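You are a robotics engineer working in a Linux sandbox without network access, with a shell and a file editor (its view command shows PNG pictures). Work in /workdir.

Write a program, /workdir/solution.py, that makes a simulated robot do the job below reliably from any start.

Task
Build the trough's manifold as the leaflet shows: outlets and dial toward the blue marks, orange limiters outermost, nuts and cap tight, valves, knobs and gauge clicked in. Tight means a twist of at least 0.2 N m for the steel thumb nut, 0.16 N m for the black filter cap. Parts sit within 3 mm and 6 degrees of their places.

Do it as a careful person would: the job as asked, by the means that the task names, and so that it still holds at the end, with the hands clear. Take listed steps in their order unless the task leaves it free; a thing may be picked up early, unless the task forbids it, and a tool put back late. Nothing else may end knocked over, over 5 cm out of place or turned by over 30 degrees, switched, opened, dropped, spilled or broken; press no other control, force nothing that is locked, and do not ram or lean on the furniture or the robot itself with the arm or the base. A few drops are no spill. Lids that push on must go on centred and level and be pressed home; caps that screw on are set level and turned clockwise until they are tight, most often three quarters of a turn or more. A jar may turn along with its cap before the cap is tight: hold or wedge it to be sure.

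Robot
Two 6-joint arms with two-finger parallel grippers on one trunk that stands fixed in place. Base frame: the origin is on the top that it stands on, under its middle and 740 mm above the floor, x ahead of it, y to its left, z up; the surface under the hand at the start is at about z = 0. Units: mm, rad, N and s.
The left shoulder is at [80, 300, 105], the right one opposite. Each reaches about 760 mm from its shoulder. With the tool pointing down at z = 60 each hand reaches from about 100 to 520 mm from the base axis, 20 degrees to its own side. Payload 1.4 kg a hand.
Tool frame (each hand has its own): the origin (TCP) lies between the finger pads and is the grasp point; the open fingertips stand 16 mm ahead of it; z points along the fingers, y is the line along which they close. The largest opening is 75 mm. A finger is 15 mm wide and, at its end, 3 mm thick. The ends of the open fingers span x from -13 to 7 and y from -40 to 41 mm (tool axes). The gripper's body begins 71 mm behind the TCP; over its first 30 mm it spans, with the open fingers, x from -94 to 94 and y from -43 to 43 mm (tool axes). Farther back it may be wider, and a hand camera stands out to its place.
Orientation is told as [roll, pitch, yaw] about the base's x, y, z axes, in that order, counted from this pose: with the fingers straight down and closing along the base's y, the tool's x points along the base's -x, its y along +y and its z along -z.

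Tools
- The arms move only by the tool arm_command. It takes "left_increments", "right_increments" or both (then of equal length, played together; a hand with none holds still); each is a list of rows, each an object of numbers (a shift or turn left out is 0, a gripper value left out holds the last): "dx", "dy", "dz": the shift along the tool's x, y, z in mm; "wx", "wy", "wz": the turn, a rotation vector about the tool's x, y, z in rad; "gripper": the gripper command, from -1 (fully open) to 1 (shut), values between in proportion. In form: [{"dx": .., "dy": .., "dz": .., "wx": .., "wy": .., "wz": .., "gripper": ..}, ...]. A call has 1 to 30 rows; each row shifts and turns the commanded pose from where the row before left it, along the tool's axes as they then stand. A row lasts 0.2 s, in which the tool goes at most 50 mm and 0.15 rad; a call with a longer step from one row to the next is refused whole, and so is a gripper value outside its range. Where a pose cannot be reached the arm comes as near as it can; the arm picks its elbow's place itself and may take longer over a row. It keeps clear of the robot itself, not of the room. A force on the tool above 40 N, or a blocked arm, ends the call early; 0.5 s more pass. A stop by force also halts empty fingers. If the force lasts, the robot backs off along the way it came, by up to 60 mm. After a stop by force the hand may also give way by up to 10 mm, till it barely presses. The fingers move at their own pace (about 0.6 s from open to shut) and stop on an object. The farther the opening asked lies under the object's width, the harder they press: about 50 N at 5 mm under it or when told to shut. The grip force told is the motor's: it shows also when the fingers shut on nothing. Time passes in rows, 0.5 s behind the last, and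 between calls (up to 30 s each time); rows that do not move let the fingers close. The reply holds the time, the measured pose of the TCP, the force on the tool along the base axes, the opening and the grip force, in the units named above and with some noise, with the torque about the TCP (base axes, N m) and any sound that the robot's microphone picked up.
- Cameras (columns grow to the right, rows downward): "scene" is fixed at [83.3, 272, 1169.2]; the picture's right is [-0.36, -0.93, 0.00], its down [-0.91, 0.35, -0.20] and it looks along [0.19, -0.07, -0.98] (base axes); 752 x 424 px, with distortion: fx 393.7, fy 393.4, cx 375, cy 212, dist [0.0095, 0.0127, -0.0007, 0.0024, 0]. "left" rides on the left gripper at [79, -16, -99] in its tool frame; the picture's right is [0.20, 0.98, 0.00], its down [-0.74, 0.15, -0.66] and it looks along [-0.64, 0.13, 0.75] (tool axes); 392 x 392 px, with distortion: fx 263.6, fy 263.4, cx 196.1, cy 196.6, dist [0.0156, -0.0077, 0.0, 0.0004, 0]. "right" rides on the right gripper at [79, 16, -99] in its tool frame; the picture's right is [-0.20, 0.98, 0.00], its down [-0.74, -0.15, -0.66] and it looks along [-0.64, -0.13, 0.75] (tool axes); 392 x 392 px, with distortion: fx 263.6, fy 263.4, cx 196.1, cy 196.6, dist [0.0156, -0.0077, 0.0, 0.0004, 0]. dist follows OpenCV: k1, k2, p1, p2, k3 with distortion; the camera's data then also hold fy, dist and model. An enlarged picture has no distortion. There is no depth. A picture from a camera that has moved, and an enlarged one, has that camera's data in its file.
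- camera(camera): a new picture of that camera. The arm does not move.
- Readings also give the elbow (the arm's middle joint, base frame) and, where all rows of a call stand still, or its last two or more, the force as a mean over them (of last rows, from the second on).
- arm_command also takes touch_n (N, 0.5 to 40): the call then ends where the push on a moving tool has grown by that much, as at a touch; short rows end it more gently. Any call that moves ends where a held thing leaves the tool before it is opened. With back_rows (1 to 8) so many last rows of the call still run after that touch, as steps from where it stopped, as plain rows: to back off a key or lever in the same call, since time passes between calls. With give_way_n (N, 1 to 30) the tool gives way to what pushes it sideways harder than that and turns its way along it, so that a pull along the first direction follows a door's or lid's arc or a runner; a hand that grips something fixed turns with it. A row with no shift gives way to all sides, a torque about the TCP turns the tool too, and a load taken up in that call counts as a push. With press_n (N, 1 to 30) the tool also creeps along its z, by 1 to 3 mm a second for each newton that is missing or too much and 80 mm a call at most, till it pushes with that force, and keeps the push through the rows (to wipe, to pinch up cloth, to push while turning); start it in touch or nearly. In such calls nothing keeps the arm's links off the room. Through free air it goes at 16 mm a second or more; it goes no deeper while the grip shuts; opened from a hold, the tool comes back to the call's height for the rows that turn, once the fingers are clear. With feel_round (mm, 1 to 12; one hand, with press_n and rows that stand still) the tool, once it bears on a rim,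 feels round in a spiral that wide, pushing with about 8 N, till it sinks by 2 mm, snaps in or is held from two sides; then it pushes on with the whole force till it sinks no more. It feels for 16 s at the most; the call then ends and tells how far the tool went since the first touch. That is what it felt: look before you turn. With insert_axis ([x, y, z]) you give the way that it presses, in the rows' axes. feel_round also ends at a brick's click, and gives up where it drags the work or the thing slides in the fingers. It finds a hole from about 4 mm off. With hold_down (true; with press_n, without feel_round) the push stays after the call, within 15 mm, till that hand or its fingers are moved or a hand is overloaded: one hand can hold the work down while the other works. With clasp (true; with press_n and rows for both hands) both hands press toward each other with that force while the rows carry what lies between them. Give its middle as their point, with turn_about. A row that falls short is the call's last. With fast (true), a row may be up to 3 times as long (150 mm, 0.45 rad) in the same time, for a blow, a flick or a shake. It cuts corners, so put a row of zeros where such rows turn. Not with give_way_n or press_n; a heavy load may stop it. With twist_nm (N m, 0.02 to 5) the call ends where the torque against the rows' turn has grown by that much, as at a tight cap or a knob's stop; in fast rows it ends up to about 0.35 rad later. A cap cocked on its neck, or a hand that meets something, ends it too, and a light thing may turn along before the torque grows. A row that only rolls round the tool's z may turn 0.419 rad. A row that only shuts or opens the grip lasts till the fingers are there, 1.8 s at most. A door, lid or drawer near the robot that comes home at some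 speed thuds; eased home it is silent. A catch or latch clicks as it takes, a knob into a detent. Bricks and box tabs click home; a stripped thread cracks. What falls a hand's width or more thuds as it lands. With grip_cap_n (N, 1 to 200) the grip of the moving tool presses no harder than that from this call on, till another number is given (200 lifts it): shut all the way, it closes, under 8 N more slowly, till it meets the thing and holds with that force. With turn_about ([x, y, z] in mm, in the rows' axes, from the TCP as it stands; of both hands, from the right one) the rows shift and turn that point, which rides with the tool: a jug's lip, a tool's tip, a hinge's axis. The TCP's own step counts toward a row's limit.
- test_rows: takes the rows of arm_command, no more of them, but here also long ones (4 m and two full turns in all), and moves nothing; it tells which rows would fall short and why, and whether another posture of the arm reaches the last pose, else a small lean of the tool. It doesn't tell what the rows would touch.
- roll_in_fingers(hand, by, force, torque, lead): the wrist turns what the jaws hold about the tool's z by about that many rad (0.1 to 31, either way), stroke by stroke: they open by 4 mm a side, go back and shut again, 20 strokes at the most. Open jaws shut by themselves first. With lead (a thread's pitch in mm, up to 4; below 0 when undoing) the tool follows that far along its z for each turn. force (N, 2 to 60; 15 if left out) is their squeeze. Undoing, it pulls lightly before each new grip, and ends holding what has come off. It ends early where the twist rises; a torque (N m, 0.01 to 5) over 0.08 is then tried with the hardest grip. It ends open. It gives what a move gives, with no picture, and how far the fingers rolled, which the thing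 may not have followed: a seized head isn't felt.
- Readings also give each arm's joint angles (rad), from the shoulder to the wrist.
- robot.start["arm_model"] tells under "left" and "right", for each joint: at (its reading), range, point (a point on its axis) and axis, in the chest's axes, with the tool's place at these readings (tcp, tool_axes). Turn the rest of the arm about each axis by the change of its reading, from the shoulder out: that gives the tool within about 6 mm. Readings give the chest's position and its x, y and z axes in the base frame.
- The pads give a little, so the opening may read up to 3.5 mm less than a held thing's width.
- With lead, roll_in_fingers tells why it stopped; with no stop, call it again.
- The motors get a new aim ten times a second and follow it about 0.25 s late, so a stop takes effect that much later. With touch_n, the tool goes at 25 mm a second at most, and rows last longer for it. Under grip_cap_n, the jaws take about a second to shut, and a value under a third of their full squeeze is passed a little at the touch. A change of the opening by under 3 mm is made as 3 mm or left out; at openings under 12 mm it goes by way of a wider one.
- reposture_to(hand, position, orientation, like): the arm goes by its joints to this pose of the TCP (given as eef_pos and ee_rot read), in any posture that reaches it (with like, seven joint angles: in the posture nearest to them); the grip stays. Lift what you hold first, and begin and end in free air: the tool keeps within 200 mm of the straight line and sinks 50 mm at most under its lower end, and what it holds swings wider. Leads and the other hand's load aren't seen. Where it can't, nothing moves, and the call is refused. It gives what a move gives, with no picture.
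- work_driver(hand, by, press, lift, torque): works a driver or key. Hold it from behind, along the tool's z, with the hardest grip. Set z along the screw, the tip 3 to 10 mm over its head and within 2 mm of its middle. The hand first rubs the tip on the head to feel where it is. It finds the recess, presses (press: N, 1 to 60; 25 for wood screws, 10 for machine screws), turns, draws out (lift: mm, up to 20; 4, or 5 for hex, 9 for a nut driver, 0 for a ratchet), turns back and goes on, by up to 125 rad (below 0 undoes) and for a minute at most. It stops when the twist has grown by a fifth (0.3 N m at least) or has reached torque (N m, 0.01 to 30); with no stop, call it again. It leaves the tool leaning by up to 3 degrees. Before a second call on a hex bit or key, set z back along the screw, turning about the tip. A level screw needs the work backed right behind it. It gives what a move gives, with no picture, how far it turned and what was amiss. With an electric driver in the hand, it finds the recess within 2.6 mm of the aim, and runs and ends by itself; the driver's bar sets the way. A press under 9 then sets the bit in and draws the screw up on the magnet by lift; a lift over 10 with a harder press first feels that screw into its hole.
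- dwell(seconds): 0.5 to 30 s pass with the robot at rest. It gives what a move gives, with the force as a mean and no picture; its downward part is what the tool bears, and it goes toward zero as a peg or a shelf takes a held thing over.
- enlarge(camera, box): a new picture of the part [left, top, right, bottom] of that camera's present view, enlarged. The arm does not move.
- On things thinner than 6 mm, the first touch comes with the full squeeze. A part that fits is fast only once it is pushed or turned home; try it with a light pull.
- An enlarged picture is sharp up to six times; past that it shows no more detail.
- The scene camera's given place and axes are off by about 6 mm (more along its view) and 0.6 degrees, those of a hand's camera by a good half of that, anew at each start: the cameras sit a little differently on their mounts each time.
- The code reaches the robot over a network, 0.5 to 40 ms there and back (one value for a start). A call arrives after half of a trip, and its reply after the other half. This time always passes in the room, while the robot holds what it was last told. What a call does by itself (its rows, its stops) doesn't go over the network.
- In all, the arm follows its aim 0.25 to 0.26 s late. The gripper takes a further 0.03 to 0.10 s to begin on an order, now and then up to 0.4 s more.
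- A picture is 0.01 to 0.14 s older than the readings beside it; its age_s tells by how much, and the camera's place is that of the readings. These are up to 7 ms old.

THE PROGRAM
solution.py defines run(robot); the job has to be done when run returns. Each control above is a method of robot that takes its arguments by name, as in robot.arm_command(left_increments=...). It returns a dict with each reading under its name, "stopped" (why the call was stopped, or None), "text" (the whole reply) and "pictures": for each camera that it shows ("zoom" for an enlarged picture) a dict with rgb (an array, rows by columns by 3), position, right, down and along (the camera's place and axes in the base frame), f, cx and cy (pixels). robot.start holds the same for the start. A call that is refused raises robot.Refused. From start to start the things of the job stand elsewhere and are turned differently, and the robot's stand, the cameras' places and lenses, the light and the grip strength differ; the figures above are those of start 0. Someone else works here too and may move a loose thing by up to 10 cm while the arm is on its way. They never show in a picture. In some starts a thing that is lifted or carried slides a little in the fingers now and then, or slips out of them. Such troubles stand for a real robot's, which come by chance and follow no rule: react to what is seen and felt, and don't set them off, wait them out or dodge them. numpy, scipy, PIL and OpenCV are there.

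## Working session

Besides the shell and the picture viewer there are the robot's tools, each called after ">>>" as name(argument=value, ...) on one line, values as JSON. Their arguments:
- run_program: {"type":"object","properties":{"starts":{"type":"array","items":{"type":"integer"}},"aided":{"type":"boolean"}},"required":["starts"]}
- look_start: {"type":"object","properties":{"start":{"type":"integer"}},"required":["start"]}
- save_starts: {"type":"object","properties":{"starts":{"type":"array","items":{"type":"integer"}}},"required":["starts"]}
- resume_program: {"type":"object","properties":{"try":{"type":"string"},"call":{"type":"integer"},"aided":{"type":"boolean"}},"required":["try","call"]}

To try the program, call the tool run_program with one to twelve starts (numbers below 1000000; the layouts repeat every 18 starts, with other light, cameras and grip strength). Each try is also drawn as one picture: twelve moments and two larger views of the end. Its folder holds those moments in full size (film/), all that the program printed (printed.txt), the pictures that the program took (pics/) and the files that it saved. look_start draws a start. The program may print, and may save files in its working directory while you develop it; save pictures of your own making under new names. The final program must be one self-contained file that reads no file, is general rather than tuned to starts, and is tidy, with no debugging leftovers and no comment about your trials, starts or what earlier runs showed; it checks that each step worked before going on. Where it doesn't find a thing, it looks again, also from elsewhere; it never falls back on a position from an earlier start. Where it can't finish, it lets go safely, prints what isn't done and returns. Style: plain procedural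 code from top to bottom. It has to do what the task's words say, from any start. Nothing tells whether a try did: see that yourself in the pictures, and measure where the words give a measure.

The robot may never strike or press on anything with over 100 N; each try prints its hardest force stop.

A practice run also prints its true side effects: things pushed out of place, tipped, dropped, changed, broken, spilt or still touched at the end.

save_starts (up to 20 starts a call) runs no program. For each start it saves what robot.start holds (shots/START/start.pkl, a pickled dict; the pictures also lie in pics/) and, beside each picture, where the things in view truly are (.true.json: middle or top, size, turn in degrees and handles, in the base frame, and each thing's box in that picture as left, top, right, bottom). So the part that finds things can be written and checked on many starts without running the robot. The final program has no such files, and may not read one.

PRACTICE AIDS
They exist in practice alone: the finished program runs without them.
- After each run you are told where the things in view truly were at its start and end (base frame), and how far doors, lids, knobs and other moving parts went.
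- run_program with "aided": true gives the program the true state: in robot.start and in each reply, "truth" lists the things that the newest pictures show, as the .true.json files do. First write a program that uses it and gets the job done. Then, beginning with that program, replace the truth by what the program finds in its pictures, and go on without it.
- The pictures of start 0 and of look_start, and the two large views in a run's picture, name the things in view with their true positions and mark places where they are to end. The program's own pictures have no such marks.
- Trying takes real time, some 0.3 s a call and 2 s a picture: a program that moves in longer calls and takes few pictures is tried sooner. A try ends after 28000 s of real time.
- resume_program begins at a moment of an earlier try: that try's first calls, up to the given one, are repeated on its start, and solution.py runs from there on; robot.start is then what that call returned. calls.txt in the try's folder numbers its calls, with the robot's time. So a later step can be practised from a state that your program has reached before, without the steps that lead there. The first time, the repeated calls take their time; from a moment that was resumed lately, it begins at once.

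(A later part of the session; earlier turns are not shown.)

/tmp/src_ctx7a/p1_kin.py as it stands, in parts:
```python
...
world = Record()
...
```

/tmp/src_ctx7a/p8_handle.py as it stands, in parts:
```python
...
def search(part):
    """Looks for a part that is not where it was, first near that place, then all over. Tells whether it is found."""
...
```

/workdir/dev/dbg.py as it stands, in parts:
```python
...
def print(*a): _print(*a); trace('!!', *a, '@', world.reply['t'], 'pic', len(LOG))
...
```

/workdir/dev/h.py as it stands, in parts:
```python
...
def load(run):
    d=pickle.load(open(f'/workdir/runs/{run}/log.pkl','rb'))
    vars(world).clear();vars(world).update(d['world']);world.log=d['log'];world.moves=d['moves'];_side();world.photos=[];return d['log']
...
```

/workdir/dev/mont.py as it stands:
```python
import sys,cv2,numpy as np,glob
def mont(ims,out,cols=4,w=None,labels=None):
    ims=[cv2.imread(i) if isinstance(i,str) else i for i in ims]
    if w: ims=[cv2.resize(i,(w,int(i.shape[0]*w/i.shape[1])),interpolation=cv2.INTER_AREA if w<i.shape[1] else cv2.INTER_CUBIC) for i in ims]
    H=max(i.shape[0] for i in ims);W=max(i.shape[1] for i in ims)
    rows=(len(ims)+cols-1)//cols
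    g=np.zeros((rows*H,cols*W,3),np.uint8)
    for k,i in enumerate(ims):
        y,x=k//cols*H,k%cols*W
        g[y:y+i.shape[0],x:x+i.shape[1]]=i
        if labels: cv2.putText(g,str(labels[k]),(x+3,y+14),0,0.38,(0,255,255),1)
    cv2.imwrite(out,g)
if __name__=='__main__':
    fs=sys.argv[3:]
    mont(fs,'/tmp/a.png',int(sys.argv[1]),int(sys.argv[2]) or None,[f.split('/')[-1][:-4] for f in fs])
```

```bash
cd /workdir; cat > /tmp/t13.py <<'EOF'
exec(open('/workdir/dev/h.py').read())
import re
for run in ('033_start35','033_start43','033_start18','033_start30'):
    load(run); M=world.moves; n=0
    for i,m in enumerate(M):
        if 'out of reach' in m['text'] and n<3:
            n+=1; a=int('right hand out' in m['text']); print(run,i,m['t'],re.search(r'row \d+: .*',m['text'])[0][:110])
            for j in range(i-2,min(i+6,len(M))):
                print('   ',j,M[j]['t'],M[j]['reads'][a],((M[j]['aims'][a]-M[j]['reads'][a])*1000).round(),M[j]['left_grip_width' if a==0 else 'right_grip_width'],M[j][('left','right')[a]+'_contact_force'])
EOF
python /tmp/t13.py | cut -c1-190
```

```text
033_start35 84 303.5 row 1: the arm can't take that pose from this posture; short by 0.0 mm and 0.052 rad)
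    82 300.6 [-0.87  0.56  1.3   1.15 -0.22 -0.85] [  2. -15. -19. -17.  -3.  -2.] 24.8 [-1.6, 2.1, -6.8]
    83 302.1 [-0.87  0.56  1.35  1.09 -0.22 -0.85] [  2. -14.  -1. -20.  -4.   1.] 24.8 [2.4, -2.5, -3.7]
    84 303.5 [-0.87  0.56  1.34  1.1  -0.22 -0.85] [  1. -16.   1. -23.  -3.  -1.] 35.8 [-0.9, 1.1, -1.2]
    85 304.8 [-0.87  0.6   1.05  1.34 -0.22 -0.85] [ -1. -45. 120. -63.   2.   1.] 35.8 [-3.6, 5.2, -2.9]
    86 305.8 [-0.87  0.6   1.05  1.34 -0.22 -0.85] [  0. -45. 120. -64.   2.   2.] 35.8 [-2.1, 3.7, -1.2]
    87 307.8 [-0.37  0.17  1.8   1.09  0.01 -0.6 ] [ 19. -11.  77. -49.  13.  20.] 35.8 [0.5, 0.1, 1.9]
    88 308.8 [-0.37  0.17  1.8   1.09  0.01 -0.6 ] [ 19. -11.  76. -49.  13.  19.] 35.8 [-0.5, -0.1, 1.3]
    89 311.7 [-1.06  0.82  0.59  1.45 -0.15 -1.78] [  -5.  -91.  220. -113.   -9.  -10.] 35.8 [1.0, -1.0, 1.4]
033_start35 92 315.1 row 2: joint 4 at its end (1 is at the shoulder); short by 21.0 mm and 0.035 rad)
    90 312.7 [-1.06  0.83  0.58  1.45 -0.15 -1.78] [  -4.  -94.  226. -118.   -9.   -9.] 35.8 [0.3, -0.6, 0.8]
    91 314.0 [-1.06  0.83  0.58  1.45 -0.15 -1.78] [  -4.  -93.  224. -116.   -9.   -9.] 35.8 [0.9, -1.1, 1.9]
    92 315.1 [-1.06  0.88  0.4   1.54 -0.15 -1.79] [1580. -524. 1544. -201.  659.  971.] 40.7 [-1.5, 2.6, -0.6]
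    93 317.1 [-1.06  0.89  0.39  1.55 -0.15 -1.79] [-0. -2.  5. -3. -0. -0.] 40.7 [-1.6, 1.1, -1.5]
    94 319.4 [-1.06  0.89  0.39  1.55 -0.15 -1.79] [-0. -4.  9. -4. -0. -0.] 40.7 [-1.2, 2.4, -1.7]
    95 321.7 [-1.06  0.88  0.4   1.54 -0.15 -1.79] [ 0.  0. -0.  1.  1.  1.] 40.7 [-1.0, 2.1, 0.0]
    96 324.1 [-1.06  0.88  0.39  1.54 -0.15 -1.79] [-0. -1.  2. -0.  1.  1.] 40.7 [-1.0, 1.7, -1.1]
    97 326.4 [-1.06  0.89  0.39  1.55 -0.15 -1.79] [ 0. -4.  8. -4.  1.  1.] 40.7 [-0.7, 2.8, -0.9]
033_start43 426 921.8 row 1: the arm can't take that pose from this posture; short by 0.0 mm and 0.052 rad)
    424 919.1 [0.46 0.1  2.02 0.98 0.02 0.63] [-15.   3.   4.  11.  -1.  48.] 23.8 [4.1, 1.7, 3.7]
    425 920.4 [0.41 0.03 2.09 0.97 0.02 1.11] [-11.   4.   3.  19.   2.  43.] 23.8 [5.0, 1.6, 2.8]
    426 921.8 [0.41 0.03 2.09 0.97 0.03 1.11] [-14.   3.   3.  21.   0.  50.] 35.6 [-0.2, -0.3, 1.0]
    427 923.1 [ 0.41 -0.02  1.98  1.13  0.03  1.1 ] [  4.   7. -35.  15.   0.   1.] 35.6 [0.9, 0.5, -1.7]
    428 924.1 [ 0.41 -0.02  1.98  1.13  0.03  1.1 ] [  3.   5. -34.  15.   0.   0.] 35.6 [0.4, 0.6, -1.5]
    429 925.4 [ 0.41 -0.02  1.98  1.13  0.02  1.1 ] [  5.   6. -34.  16.   1.   2.] 35.6 [0.7, 1.2, -1.0]
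    430 927.6 [-0.03 -0.76  1.76  1.37  0.01 -0.08] [ 38.  10. -18.   2.   9.  15.] 35.6 [0.7, 1.5, -0.7]
    431 931.1 [-0.03 -0.77  1.76  1.37  0.01 -0.08] [ 33.  16. -19.   2.   9.  16.] 35.6 [0.6, -1.4, -0.8]
033_start43 610 1250.9 row 2: the arm would meet the robot's body; short by 4.0 mm and 0.035 rad)
    608 1247.3 [ 1.32 -0.55  2.56  1.03  0.01  1.26] [-11.   2.  19. -18.   2. -19.] 31.5 [1.1, 1.8, 1.8]
    609 1250.0 [ 1.32 -0.53  2.55  1.03  0.02  1.26] [-15. -17.  25. -17. -12. -23.] 31.5 [0.2, 1.1, 0.5]
    610 1250.9 [ 1.32 -0.52  2.55  1.02  0.02  1.26] [ -2. 100.   8.  -3.  -2.  -4.] 31.2 [-1.7, 0.2, 0.3]
    611 1252.9 [ 1.32 -0.52  2.55  1.02  0.02  1.26] [0. 0. 0. 0. 0. 0.] 31.2 [-0.9, -0.7, 0.8]
    612 1254.2 [ 1.32 -0.55  2.4   1.21  0.02  1.25] [ -8. -12. -13.   6.  -1.  -3.] 31.5 [0.7, -0.9, -2.7]
    613 1255.2 [ 1.32 -0.54  2.4   1.21  0.02  1.25] [ -6. -13. -12.   7.  -1.  -3.] 31.5 [0.1, 0.9, -0.7]
    614 1259.8 [ 1.61 -0.74  1.74  1.37  0.01 -0.12] [  336.   165.   692.  -125.    -0. -1492.] 31.5 [-0.3, 0.5, 1.6]
    615 1264.1 [ 1.95 -0.57  2.43  1.26  0.   -1.61] [ -4.  -5.   7. -19.   9.   2.] 31.5 [-1.9, 1.0, 1.4]
033_start43 628 1288.8 row 3: the arm would meet the robot's body; short by 4.0 mm and 0.035 rad)
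    626 1285.0 [ 1.38 -0.44  2.51  0.96 -0.01  0.79] [-6. -6. 11.  4. 16. -7.] 31.5 [-0.3, 0.6, 8.2]
    627 1287.7 [ 1.38 -0.45  2.52  0.96 -0.    0.78] [-0. -0.  5.  1. 11. -1.] 31.5 [-0.5, -0.4, 8.2]
    628 1288.8 [ 1.37 -0.42  2.51  0.97 -0.    0.78] [ 2. 64. 10. -6.  5.  5.] 31.5 [1.2, -1.8, 13.5]
    629 1290.8 [ 1.37 -0.42  2.51  0.97 -0.    0.78] [-0. -1.  0.  0. -1. -0.] 31.5 [0.3, -0.5, 12.5]
    630 1292.1 [ 1.37 -0.44  2.39  1.12  0.    0.78] [ -4. -23. -39.  45.  -5.  -9.] 31.5 [0.6, 0.5, -1.5]
    631 1293.1 [ 1.37 -0.44  2.39  1.12  0.    0.78] [ -5. -22. -39.  46.  -6. -10.] 31.5 [1.3, 0.1, -1.6]
    632 1294.6 [ 1.48 -0.36  2.37  1.12  0.02  0.38] [ -0. -10. -39.  31.  -6. -19.] 31.5 [1.6, -3.0, -1.7]
    633 1295.7 [ 1.48 -0.36  2.37  1.12  0.02  0.38] [ -0. -12. -39.  30.  -6. -19.] 31.5 [0.9, -2.4, -0.8]
033_start18 323 745.2 row 1: the arm can't take that pose from this posture; short by 0.0 mm and 0.07 rad)
    321 742.4 [-0.78  0.37  1.65  1.1  -0.    1.03] [-7.  1. 14. -9.  8. 22.] 23.7 [3.6, -2.1, 5.9]
    322 743.9 [-0.78  0.27  1.79  1.06  0.01  1.64] [-2.  2. 15.  2.  0. 55.] 23.7 [3.6, -4.4, 4.7]
    323 745.2 [-0.79  0.27  1.79  1.06  0.    1.63] [-0.  3. 13.  5.  1. 62.] 35.5 [0.5, 0.2, -0.3]
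    324 751.1 [-0.56  0.4   1.64  1.1  -0.   -1.07] [ -8.  18. -39.  25.  -4.   3.] 35.5 [-4.2, 2.8, -1.1]
    325 751.9 [-0.55  0.4   1.64  1.1  -0.   -1.07] [ -6.   6. -26.  18.  -5.  -4.] 35.5 [2.1, -1.6, 1.1]
    326 754.6 [-0.56  0.4   1.65  1.1  -0.   -1.07] [ -1.   3. -31.  19.  -4.  -5.] 35.5 [-0.4, 0.8, -1.3]
    327 755.3 [-0.57  0.41  1.6   1.11 -0.   -0.95] [ -4.  22. -25.  24.  -8.   5.] 35.5 [-1.5, 1.7, -0.7]
    328 756.2 [-0.57  0.42  1.6   1.12 -0.01 -0.94] [ -4.  18. -21.  19.  -6.   0.] 23.7 [-1.8, 1.2, 0.8]
033_start18 333 763.9 row 1: the arm can't take that pose from this posture; short by 0.0 mm and 0.052 rad)
    331 761.1 [-0.78  0.38  1.65  1.1  -0.    1.02] [-4. -5. 13. -1.  8. 31.] 23.3 [1.5, -1.4, 3.1]
    332 762.6 [-0.79  0.28  1.79  1.06  0.01  1.64] [ 2. -5. 13.  7. -1. 53.] 23.3 [4.7, -5.0, 2.5]
    333 763.9 [-0.79  0.27  1.8   1.05  0.01  1.64] [-0. -1.  8. 14. -1. 55.] 36.3 [0.0, -0.3, -0.1]
    334 765.2 [-0.78  0.24  1.68  1.21  0.01  1.64] [  1.  -5. -31.  17.   0.   1.] 36.3 [-0.4, -0.3, -1.9]
    335 766.2 [-0.78  0.24  1.68  1.2   0.01  1.64] [  0.  -5. -32.  19.  -1.   1.] 36.3 [0.0, 0.9, -1.2]
    336 767.5 [-0.78  0.23  1.69  1.2   0.01  1.64] [  0.  -3. -33.  21.  -1.   0.] 36.3 [-0.7, -0.6, -1.9]
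    337 772.1 [ 1.05  0.51  1.31  1.29 -0.03  0.97] [ -2.   5.  -0.  11.  -4. -16.] 36.3 [0.8, 1.5, 1.0]
    338 773.1 [ 1.05  0.51  1.31  1.3  -0.03  0.97] [ -2.   4.   0.  10.  -3. -15.] 36.3 [0.2, -0.6, 0.9]
033_start18 555 1147.9 row 4: the arm would meet the robot's body; short by 11.0 mm and 0.017 rad)
    553 1145.5 [-1.12 -0.86  2.63  0.89 -0.54 -0.9 ] [-5. 12.  9. -3. -8. -9.] 40.3 [-0.2, 0.4, 0.8]
    554 1146.5 [-1.12 -0.86  2.64  0.88 -0.54 -0.9 ] [-4. 14.  8. -2. -6. -9.] 40.3 [-0.6, 0.0, 0.2]
    555 1147.9 [-1.   -0.83  2.73  0.68 -0.48 -0.79] [  48.   25.   61. -120.    7.   39.] 40.3 [-2.9, -0.4, 6.7]
    556 1149.9 [-1.   -0.83  2.73  0.68 -0.48 -0.79] [0. 0. 0. 0. 0. 0.] 40.3 [-1.8, 0.7, 7.6]
    557 1151.2 [-0.99 -0.83  2.59  0.81 -0.48 -0.78] [  1.   1. -37.  44.   8.   5.] 40.3 [-1.1, -0.2, -2.4]
    558 1152.2 [-0.99 -0.84  2.59  0.81 -0.48 -0.78] [  1.   2. -37.  44.   7.   3.] 40.3 [-1.6, -0.1, -1.1]
    559 1154.6 [-0.18  0.67  1.2   1.37  0.04 -0.33] [ -6.  17. -23.  34.  10.   8.] 40.3 [-6.3, 0.4, -2.4]
    560 1155.6 [-0.18  0.67  1.2   1.37  0.04 -0.33] [ -7.  16. -21.  32.  11.   9.] 40.3 [-3.8, 1.5, 0.6]
033_start30 474 1424.3 row 1: the arm is stretched; short by 4.0 mm and 0.017 rad)
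    472 1418.1 [ 0.11 -0.04  1.84  1.3  -0.02  0.1 ] [  2.  -6. -14.  17.  -1.   0.] 29.0 [0.6, 0.4, -0.3]
    473 1423.2 [-2.99 -0.06  0.64  4.83 -0.04  1.97] [ 3562.   976.    90. -3518.   194. -3686.] 52.8 [-0.1, 1.3, 0.5]
    474 1424.3 [ 3.   -0.15  0.71  4.78  0.22  2.12] [-2430.  1067.    25. -3465.   -61. -3832.] 52.8 [0.8, -0.3, -4.1]
    475 1426.3 [ 3.06 -0.13  0.7   4.78  0.17  2.08] [-62. -13.  14.  -4.  51.  36.] 52.8 [0.2, -0.3, -3.0]
    476 1428.6 [ 3.06 -0.13  0.69  4.78  0.16  2.08] [-65. -14.  16.  -5.  54.  38.] 52.8 [1.2, 0.4, -3.9]
    477 1430.9 [ 3.06 -0.13  0.69  4.78  0.16  2.08] [-67. -15.  18.  -5.  55.  39.] 52.8 [1.2, 0.0, -3.0]
    478 1433.2 [ 3.07 -0.13  0.69  4.78  0.16  2.08] [-68. -16.  18.  -5.  56.  40.] 52.8 [-0.6, -0.2, -3.5]
    479 1435.5 [ 3.07 -0.13  0.69  4.78  0.16  2.08] [-70. -17.  20.  -6.  57.  40.] 52.8 [0.2, -0.4, -2.5]
```

```bash
cd /workdir; cat > /tmp/t14.py <<'EOF'
exec(open('/workdir/dev/h.py').read())
import re
for run in ('033_start43','033_start19'):
    load(run); M=world.moves; n=0
    for i in range(2,len(M)-3):
        for a,nm in enumerate(('left','right')):
            if M[i][nm+'_grip_width']-M[i-1][nm+'_grip_width']>5 and M[i-1][nm+'_grip_force']>5:
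                d=lambda j:((M[j]['aims'][a]-M[j]['reads'][a])*1000).round().astype(int)
                if abs(d(i-1)).max()>22 and n<16:
                    n+=1; print(i,d(i-1),'moved',((M[i]['reads'][a]-M[i-1]['reads'][a])*1000).round().astype(int),'then',d(i+1),d(i+2),'H' if 'reach' in M[i]['text'] else '')
load('033_start43'); print(world.moves[426]['text'])
EOF
python /tmp/t14.py | cut -c1-200
```

```text
95 [  9 -10  -6  29  -1   3] moved [-675  223  -54   12 -861  896] then [  1   7  -4  10 -16  16] [10  6 20 -9 -2 16] 
251 [-11   5   8  -6   5  60] moved [-7  1 -1  1  2 40] then [  0  11  -6 -11   4   8] [  0   6  -5 -11   1   5] 
257 [-15   4   5   0   1  54] moved [-8  2 -1  2  1 41] then [ -4 -11  -9   7  -1   2] [ -3 -10  -9   8  -1   1] 
426 [-11   4   3  19   2  43] moved [ 3  1  0 -2  1 -6] then [  4   7 -35  15   0   1] [  3   5 -34  15   0   0] H
527 [ 7  0 18  7 16 36] moved [ 1  1  0  3  1 12] then [  138  -179   221   -32     6 -1550] [14 15 -1 -8  8 19] 
536 [ -7   2   6 -13   7  41] moved [-2  1  0 -5  2 28] then [  2 -13  -2   1   2   0] [  1 -12  -3   3   1   1] 
650 [ 0 24 -2  5  1 -3] moved [ 0  5  0  1  1 -1] then [ -1 -16  -2   5   0  -2] [ -1 -12  -4   8   0  -2] 
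72 [ 2  2 -6 25 -1  3] moved [1 0 0 5 2 1] then [  3  -5 -12  10  -1   3] [  4  -6 -11  10  -1   3] 
192 [-13   5   7   5   3  40] moved [-7  2  1  2 -3 26] then [ -1  11 -10  -2  -2   9] [-3  9 -8  1 -2 -2] 
197 [-13  15  -4  -6  -3  51] moved [ 1  3  0 -1  2 41] then [ -6  -8 -12  10  -1  -1] [ -5  -7 -13  12   0  -2] 
241 [ 0 -9 24 -1  4 11] moved [-1  1 14  1 -3 -1] then [-3  3 -4  4 -2  7] [-2  4 -4  2  4  5] 
321 [-4 -7 11 16 -1 39] moved [-4 -2  2 -1 -2 18] then [ -1  -5 -25  22  -1  -1] [ -1  -6 -23  22  -1  -1] 
425 [-11   1   6 -13  -2  32] moved [-1 -2  1 -1 -2 22] then [ -2 -16  -1   4   0  -3] [ -2 -15  -2   6   0  -2] 
586 [ -3  -9  11   1   4 -23] moved [-653  942 -595  172 -291 1018] then [-3 12 -2  7 -6  5] [ -5 -10  13 -20  12  -7] 
877 [ 0 23 -2  1  2  1] moved [ 0  9  2 -1  1  0] then [ -2 -19  -2   9   0  -3] [ -3 -18  -2   7   0  -3] 
t: 921.8
left_eef_pos: [201.0, 303.3, 274.0]
left_ee_rot: [0.021, -0.742, -0.025]
left_contact_force: [-0.1, -0.3, -0.7]
left_mean force: [0.17, -0.04, -0.05]
left_ft_torque: [0.02, -0.06, 0.03]
left_grip_width: 35.0
left_grip_force: 0.0
left_joint angles: [-0.026, -0.757, 0.0, 1.752, 1.407, 1.559, -0.037]
left_elbow: [-100.9, 296.0, 297.1]
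right_eef_pos: [284.1, -163.1, 48.2]
right_ee_rot: [0.031, -0.044, -0.693]
right_contact_force: [-0.2, -0.3, 1.0]
right_mean force: [0.61, -0.25, 0.18]
right_ft_torque: [-0.01, -0.03, 0.03]
right_grip_width: 35.6
right_grip_force: 0.1
right_joint angles: [0.414, 0.033, 0.0, 2.096, 0.965, 1.595, 1.105]
right_elbow: [85.9, -288.0, 369.2]
right hand out of reach, approached as far as the arm can: row 1 (row 1: the arm can't take that pose from this posture; short by 0.0 mm and 0.052 rad)
right joints allow a turn about the tool's z of: [0.873, -3.316]
chest position: [-0.1, -0.0, 105.0]
chest axes: [[1.0, 0.0, 0.0], [0.0, 1.0, 0.0], [0.0, 0.0, 1.0]]
```

```bash
cd /workdir; cat > /tmp/t15.py <<'EOF'
exec(open('/workdir/dev/h.py').read())
load('033_start30'); M=world.moves
for j in range(469,477):
    m=M[j]; print(j,m['t'],m['left_joint angles'],m['left_eef_pos'],m['aims'][0],m['stopped'])
EOF
python /tmp/t15.py; python dev/tr.py 033_start30 -1 4 | cut -c1-5000
```

```text
469 1414.4 [-0.108, -0.024, 0.0, 1.993, 1.143, 1.595, -0.096] [283.8, 332.6, 88.0] [ 0.11 -0.01  2.    1.13 -0.02  0.1 ] None
470 1415.8 [-0.106, -0.042, 0.0, 1.84, 1.304, 1.595, -0.096] [285.1, 332.4, 130.5] [ 0.11 -0.05  1.82  1.32 -0.03  0.1 ] None
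471 1416.8 [-0.106, -0.042, 0.0, 1.84, 1.302, 1.595, -0.096] [285.4, 332.3, 130.6] [ 0.11 -0.05  1.82  1.32 -0.03  0.1 ] None
472 1418.1 [-0.106, -0.042, 0.0, 1.84, 1.302, 1.595, -0.096] [285.4, 332.3, 130.7] [ 0.11 -0.05  1.82  1.32 -0.03  0.1 ] None
473 1423.2 [-0.141, -0.332, 0.0, 0.471, 0.726, 1.539, 1.168] [167.0, 268.9, 747.4] [ 0.57  0.92  0.73  1.31  0.16 -1.72] None
474 1424.3 [0.096, -0.342, 0.0, 0.607, 0.686, 1.749, 1.054] [208.2, 277.8, 730.2] [ 0.57  0.92  0.73  1.31  0.16 -1.72] None
475 1426.3 [0.096, -0.342, 0.0, 0.597, 0.686, 1.749, 1.054] [204.2, 277.9, 732.4] [ 3.   -0.15  0.71  4.78  0.22  2.12] None
476 1428.6 [0.096, -0.342, 0.0, 0.595, 0.686, 1.749, 1.054] [204.0, 277.9, 732.5] [ 3.   -0.15  0.71  4.78  0.22  2.12] None
part knob blue [181.4 -31.6 0.] 0 143; part knob blue [275.8 -173.9 0.] 1 123; part valve grey [442.9 -76.5 12.2] 91 120; part valve grey [9.9 -149.4 11.9] 90 108; part limiter green [478.3 -74.1 0.] 1 88; part gauge black [325. 483.5 11.9] 92 82; part knob blue [534.4 -117. 0.] 1 68; part valve grey [166.5 126.8 12.] 90 62; part limiter orange [178.8 -218.5 0.] 1 53; part limiter green [185.1 -155. 0.] 0 53; part valve grey [471.7 -216.7 12.2] 91 51; part knob blue [276.6 -269.6 0.] 1 49; part limiter orange [432. -13.2 0.] 1 45; part cap black [542.7 510.9 0.] 0 39; part filter grey [418.7 444.8 0.] 0 21; part nut grey [333.6 578. 7.2] 77 16; part knob blue [181.3 -32.3 0.] 0 240; part valve grey [443.1 -76.3 12.2] 91 204; part limiter green [478.5 -73.9 0.] 1 146; part knob blue [276.1 -173.9 0.] 1 138; part gauge black [324.8 485.7 11.4] 91 132; part valve grey [10. -149.6 11.9] 90 129; part knob blue [534.6 -116.7 0.] 1 120; part limiter orange [179.1 -218.5 0.] 1 103; part valve grey [166. 126.7 12.] 90 95; part limiter green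 [185.3 -155. 0.] 0 95; part limiter orange [432.1 -11.9 0.] 1 73; part cap black [543.2 509.1 0.] 0 66; part knob blue [276.8 -270.1 0.] 1 62; part valve grey [472.3 -216.9 12.] 90 62; part filter grey [417.4 446.4 0.] 0 39; part nut grey [333.5 577.4 7.2] 77 39; part knob blue [182.9 -32.3 0.] 0 357; part valve grey [443.2 -76.6 12.2] 91 278; part knob blue [276.2 -173.8 0.] 0 254; part gauge black [324.9 485.9 11.5] 91 212; part valve grey [9.8 -150. 11.9] 90 175; part limiter green [478.6 -74.2 0.] 1 168; part valve grey [167.7 127.1 12.3] 91 159; part knob blue [534.5 -117.1 0.] 1 134; part limiter green [185.2 -155.4 0.] 1 127; part limiter orange [179.3 -218.5 0.] 1 124; part limiter orange [432.6 -12.4 0.] 1 119; part cap black [541.6 510.9 0.] 0 104; part knob blue [276.9 -270.4 0.] 1 93; part valve grey [472.5 -217.3 12.1] 90 70; part filter grey [417.4 446.3 0.] 0 56; part nut grey [333.1 578.7 7.3] 77 48; missing nut grey; missing pipe brass; #1board [285.8 209.7 12.] [1000. -2.8 0.] 0.8545288946622336; #373pipe [0.37, 0.53, 0.38, 0.33, 0.35, 0.34] [407.5 219.2 0.]; 
== 00pipe 491.8 pipe left 3.0 [407.5 219.2 0.] 0 0 0 0 491.8; #427see pipe [-0.4 -1.6 -0.] 0.75 0.81 121; ~ down [1.2 -0.6 1.8]; g24.9 h h #430s[-2.4,0.5,2.0]0.9,59 ~ h s ~ entry [5.1 7.7]; depth [23.4 25.]; #433s[0.2,2.4,-0.9]0.82,46 #434lug [-0.3 1.4 0.6] 0.75 35; #435s[0.9,1.2,-1.2]0.83,34 #436lug [-0.8 0.7 0.8] 0.78 86; 
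== 01nut 535.3 #592found nut [52.2 513.6 7.4] 77 [(90, 12), (90, 4), (90, 4), (77, 8)]; nut left 3.0 [333.1 578.7 7.3] 77 0 42 35 857.4; #594see nut [-0.6 0.2 0.5] 0.73 0.86 98; ~ down [0.4 -1. 0.9]; g23.8 #595h[1.3,-0.6,-0.4]4,0.73 #596h[1.5,1.0,0.8]51,0.68 s ~ #598h[-1.2,0.0,-1.1]50,0.65 s entry [5.4]; depth [11.4]; screw nut left 24; s #601see nut [0.1 0.3 -1.5] 0.75 0.82 134; stands [-0.1 0.1 -0.9] 10.6 0.3 -0.1; ~ down [0.3 1.1 1.]; idle [1.3 0.5 -0.4]; g23.8 idle [1.2 1. 0.9]; g23.5 idle [1.4 1.5 -0.2]; g23.8 idle [-0.2 1.3 0.8]; g23.5 ~ idle [1.8 -0.1 0.1]; g23.5 idle [0.2 0.8 -0.4]; g23.8 idle [0.9 0.4 0.9]; g23.5 idle [1.2 0.4 0.5]; g23.8 idle [0.3 0.4 -0.2]; g23.5 ~ idle [0.8 0.5 -0.2]; g23.5 idle [0. 0.6 -1.5]; g23.8 idle [2. 0.5 0.3]; g23.5 idle [0.7 0.8 -0.1]; g23.8 idle [0.2 0.5 0.2]; g23.5 T47/51 T39/48 s #603see nut [0.3 1.4 -0.8] 0.82 0.86 139; stands [-0.2 1.3 0.3] 4.9 0.2 0.0; 
== 02nut 1104.8 nut left 2.2 [52.2 513.6 7.4] 77 0 24 55 1104.8; #604see nut [-1. 0.9 0.6] 0.73 0.41 121; ~ down [0.5 -1.5 1.1]; g23.5 #605h[0.4,-1.4,-0.6]4,0.7 #606h[-1.3,-0.3,1.3]5,0.72 #607s[0.3,-0.2,1.8]0.78,57 ~ h s ~ entry [4.7]; depth [11.2]; screw nut left 27; #610s[-0.0,3.2,1.7]0.85,109 #611see nut [0.7 -1.2 -2.5] 0.79 0.83 138; stands [0.1 -0.4 -0.1] 11.4 0.5 -0.4; ~ down [0.2 -0.3 -0.1]; ~ idle [1.1 -2.3 1.4]; g23.8 ~ idle [0.6 -1.3 1.4]; g23.8 idle [0.3 -1.7 -0.]; g23.8 ~ idle [0.4 -1.4 1.1]; g23.8 ~ idle [0.3 -1.2 1.3]; g23.8 idle [-0.4 -1.2 1.8]; g23.5 ~ idle [1.3 -0.8 0.2]; g23.5 idle [1.1 -1.1 0.4]; g23.5 idle [0.9 -0.4 1.8]; g23.8 idle [0.6 -0.6 0.5]; g23.8 ~ idle [0.9 -1.2 1.5]; g23.8 idle [-0.1 0.2 1.8]; g23.8 T12/22 idle [1.4 0.6 0.7]; g23.8 T14/35 halted stopped in row 6 (left hand): the held thing left the tool; the commanded pose is now the measured one []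 [-0.95, 0.43, 1.55, 1.02, 0.04, 0.3]; idle [-0.5 -0.3 0.4]; g23.2 T24/33 T42/52 #612s[-0.5,2.7,2.1]0.91,114 #613see nut [0.7 -1.5 -1.7] 0.83 0.82 127; stands [0.1 -0.4 1.2] 6.2 1.1 -0.3; 
== 03filter 1388.8 filter left 3.0 [417.4 446.3 0.] 0 0 0 0 1388.8; #614see filter [-1.3 -0.1 -0.] 0.89 0.78 107; ~ down [0.7 0.6 -0.3]; g18.0 h h #617s[-1.7,2.3,1.4]0.74,145 ~ h s entry [6.4]; depth [18.3]; #620s[-1.6,1.8,0.7]0.66,102 #621see filter [-0.8 0.8 0.4] 0.81 0.76 82; stands [-0.4 0.9 -0.6] 25.4 0.1 0.0; 
== 04cap 1418.1 cap left 2.3 [541.6 510.9 0.] 0 0 10 10 1418.1; halted None ['left hand out of reach, approached as far as the arm can: row 1 (row 1: the arm is stretched; short by 4.0 mm and 0.017 rad)'] [3.0, -0.15, 0.71, 4.78, 0.22, 2.12]; !! Setback: the left arm fell short @ 1424.3 pic 622; cap left 2.2 [541.6 510.9 0.] 0 0 10 10 1426.3; !! Setback: no free way for the left arm @ 1426.3 pic 622; cap left 2.4 [541.6 510.9 0.] 0 0 10 10 1428.6; !! Setback: no free way for the left arm @ 1428.6 pic 622; cap left 1.9 [541.6 510.9 0.] 0 0 10 10 1430.9; !! Setback: no free way for the left arm @ 1430.9 pic 622; cap left 1.7 [541.6 510.9 0.] 0 0 0 0 1433.2; !! Setback: no free way for the left arm @ 1433.2 pic 622; cap left 1.6 [541.6 510.9 0.] 0 0 0 0 1435.5; !! Setback: no free way for the left arm @ 1435.5 pic 622; cap left 2.3 [541.6 510.9 0.] 0 0 20 20 1437.8; !! Setback: no free way for the left arm @ 1437.8 pic 622; cap left 1.7 [541.6 510.9 0.] 0 0 20 20 1440.1; !! Setback: no free way for the left arm @ 1440.1 pic 622; cap left 1.6 [541.6 510.9 0.] 0 0 0 0 1442.4; !! Setback: no free way for the left arm @ 1442.4 pic 622; cap left 2.0 [541.6 510.9 0.] 0 0 10 10 1444.7; !! Setback: no free way for the left arm @ 1444.7 pic 622; !! NOT DONE 14 cap @ 1444.7 pic 622; !!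 Setback: no free way for the left arm @ 1447.2 pic 622; !! Setback: no free way for the left arm @ 1451.4 pic 622; !! Setback: no free way for the left arm @ 1455.6 pic 622; !! Setback: no free way for the left arm @ 1459.8 pic 622; !! Setback: no free way for the left arm @ 1464.1 pic 622; !! Setback: no free way for the left arm @ 1468.3 pic 622; !! Setback: no free way for the left arm @ 1472.5 pic 622; !! Setback: no free way for the left arm @ 1476.8 pic 622; !! Setback: no free way for the left arm @ 1481.0 pic 622; !! Setback: no free way for the left arm @ 1485.2 pic 622; !! not clear @ 1485.2 pic 622;
```

```bash
cd /workdir && wc -l src/*.py dev/*.py && cat dev/mk.sh && cat src/p1_kin.py
```

```text
   157 src/p1_kin.py
   311 src/p2_move.py
   330 src/p3_see.py
    58 src/p4_parts.py
   100 src/p5_setup.py
   395 src/p6_survey.py
   161 src/p7_plan.py
   285 src/p8_handle.py
   366 src/p9_job.py
    50 dev/base.py
    73 dev/cal1.py
    26 dev/cal2.py
    34 dev/cal3.py
    46 dev/cal4.py
     7 dev/cks.py
    75 dev/dbg.py
    62 dev/dry.py
    26 dev/e1.py
    25 dev/e2.py
    17 dev/e3.py
     7 dev/e4.py
    29 dev/e5.py
    20 dev/e6.py
    49 dev/e7.py
     6 dev/ed.py
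    67 dev/h.py
    16 dev/hard.py
    33 dev/kin.py
    20 dev/lint.py
    15 dev/mont.py
    18 dev/ortho.py
    24 dev/parfit.py
     1 dev/s0.py
    20 dev/selfdata.py
    47 dev/selffit.py
    50 dev/selffit2.py
    31 dev/shapefit.py
    16 dev/sv.py
    20 dev/tr.py
    41 dev/vis.py
    20 dev/why.py
    15 dev/x.py
  3169 total
#!/bin/bash
cd /workdir; cat src/p*.py dev/dbg.py "$@" > solution.py
"""Builds the trough's manifold with two arms and their hand cameras.

Units are mm, rad and N. A pose is a place p and a matrix R whose columns are its axes.
"""
from types import SimpleNamespace as Record

import cv2
import numpy as np
from scipy.optimize import least_squares
from scipy.spatial.transform import Rotation

X, Y, Z = np.eye(3)
DOWN = np.diag([-1.0, 1.0, -1.0])
world = Record()


class Trouble(Exception):
    """A step did not work."""


# ---------------------------------------------------------------- geometry

def unit(v):
    return v / np.maximum(np.linalg.norm(v, axis=-1, keepdims=True), 1e-9)


def length(v):
    return np.linalg.norm(v, axis=-1)


def rot(axis, angle):
    """Turns about base axis 0, 1 or 2, for one angle or many."""
    angle = np.asarray(angle, float)
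    R = np.zeros(angle.shape + (3, 3))
    i, j = (axis + 1) % 3, (axis + 2) % 3
    R[..., axis, axis] = 1
    R[..., i, i] = R[..., j, j] = np.cos(angle)
    R[..., j, i] = np.sin(angle)
    R[..., i, j] = -np.sin(angle)
    return R


def turn(vector):
    return Rotation.from_rotvec(vector).as_matrix()


def turn_vector(R):
    return Rotation.from_matrix(R).as_rotvec()


def apply(R, v):
    return (R @ np.asarray(v, float)[..., None])[..., 0]


def wrap(angle):
    return (angle + np.pi) % (2 * np.pi) - np.pi


def heading(v):
    return np.arctan2(v[..., 1], v[..., 0])


# ---------------------------------------------------------------- kinematics

# Joints: base, shoulder, elbow, wrist pitch, wrist yaw, roll.
LOW = np.array([-2.55, -1.3, 0.38, -1.51, -1.5, -2.03])
HIGH = np.array([2.55, 2.02, 3.02, 1.51, 1.5, 2.03])
SHOULDER, UPPER, FORE, WRIST = [20, 0, 105], [0, 0, 264], [-60, 0, 245], [0, 0, 74]
TOOL = np.array([44, 0, 166.3])
MASS = np.array([1.4, 1.0, 0.7, 0.8])
CARRIED_BY = np.array([[1, 1, 1, 1], [1, 1, 1, 1], [0, 1, 1, 1],
                       [0, 0, 1, 1], [0, 0, 0, 1], [0, 0, 0, 1]])

# An arm's errors: 6 joint offsets, 6 sags per N m, the camera's shift and turn on its mount,
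# the tilt of its foot, and how far its tool begins from where it is read.
ERROR_MEAN = np.r_[0, 0.004, -0.002, 0, 0, 0, 0, 0.0009, 0.0018, 0.005, 0.008, 0, np.zeros(6), 0, -0.017, 0, 0, 0]
ERROR_SPREAD = np.r_[0.011, 0.006, 0.008, 0.042, 0.035, 0.045, 1e-6, 0.0003, 0.001, 0.003, 0.004, 0.003,
                     3.5, 3.5, 3.5, 0.004, 0.004, 0.004, 0.003, 0.006, 1, 1, 1]


def chain(arm, q):
    """The joints' places and axes and the tool's pose, for one set of angles or many."""
    q = np.asarray(q, float)
    base = arm.tilt @ rot(2, q[..., 0])
    upper = base @ rot(1, q[..., 1])
    fore = upper @ rot(1, q[..., 2])
    wrist = fore @ rot(1, q[..., 3])
    R = wrist @ rot(0, q[..., 4]) @ rot(2, q[..., 5])
    shoulder = arm.base + base @ SHOULDER
    elbow = shoulder + upper @ UPPER
    pitch = elbow + fore @ FORE
    yaw = pitch + wrist @ WRIST
    places = np.stack([arm.base + 0 * yaw, shoulder, elbow, pitch, yaw, yaw], -2)
    across = base[..., 1]
    axes = np.stack([base[..., 2], across, across, across, wrist[..., 0], R[..., 2]], -2)
    return places, axes, yaw + R @ TOOL, R


def tool_pose(arm, q):
    return chain(arm, q)[2:]


def solve(arm, p, R):
    """The joint angles for a tool pose (or many); not a number where it is out of reach."""
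    w = (p - R @ TOOL - arm.base) @ arm.tilt
    base = heading(w)
    local = rot(2, -base) @ arm.tilt.T @ R
    slope = np.arctan2(local[..., 0, 2], local[..., 2, 2]) % (2 * np.pi)
    r = length(w[..., :2]) - SHOULDER[0] - WRIST[2] * np.sin(slope)
    z = w[..., 2] - SHOULDER[2] - WRIST[2] * np.cos(slope)
    a, b = UPPER[2], length(FORE)
    with np.errstate(invalid="ignore"):
        bend = np.arccos((r * r + z * z - a * a - b * b) / (2 * a * b))
    shoulder = np.arctan2(r, z) - np.arctan2(b * np.sin(bend), a + b * np.cos(bend))
    elbow = bend - np.arctan2(FORE[0], FORE[2])
    return np.stack([base, shoulder, elbow, slope - shoulder - elbow,
                     -np.arcsin(np.clip(local[..., 1, 2], -1, 1)),
                     np.arctan2(local[..., 1, 0], local[..., 1, 1])], -1)


def weight_torques(arm, q):
    places, axes, p, R = chain(arm.told, q)
    middles = np.stack([places[..., 1:3, :].mean(-2), places[..., 2:4, :].mean(-2),
                        places[..., 4, :], p + R @ [-40, 0, -110]], -2)
    levers = middles[..., None, :, :] - places[..., :, None, :]
    moments = (levers * (CARRIED_BY * MASS)[..., None]).sum(-2)
    return (np.cross(moments, -0.00981 * Z) * axes).sum(-1)


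def true_angles(arm, q, errors=None):
    """Where the joints truly stand when the motors read q."""
    errors = arm.errors if errors is None else errors
    return q + errors[:6] + errors[6:12] * weight_torques(arm, q)


def footing(arm, errors):
    """Where the foot of an arm with these errors truly stands, and how it is tilted."""
    tilted = Record(base=arm.told.base, tilt=turn([*errors[18:20], 0]))
    astray = tool_pose(tilted, true_angles(arm, arm.first, errors))[0] - tool_pose(arm.told, arm.first)[0]
    return Record(base=tilted.base - astray + errors[20:], tilt=tilted.tilt)


def set_errors(arm, errors):
    arm.errors = errors
    vars(arm).update(vars(footing(arm, errors)))


def motor_angles(arm, q):
    """What the motors have to read for the joints to stand truly at q."""
    guess = q - (true_angles(arm, q) - q)
    return guess - (true_angles(arm, guess) - q)


def joint_margin(arm, q):
    """How far the nearest joint is from its stop; below 0 where it can't be reached."""
    q = motor_angles(arm, q)
    return np.nan_to_num(np.minimum(q - LOW, HIGH - q).min(-1), nan=-1)
```

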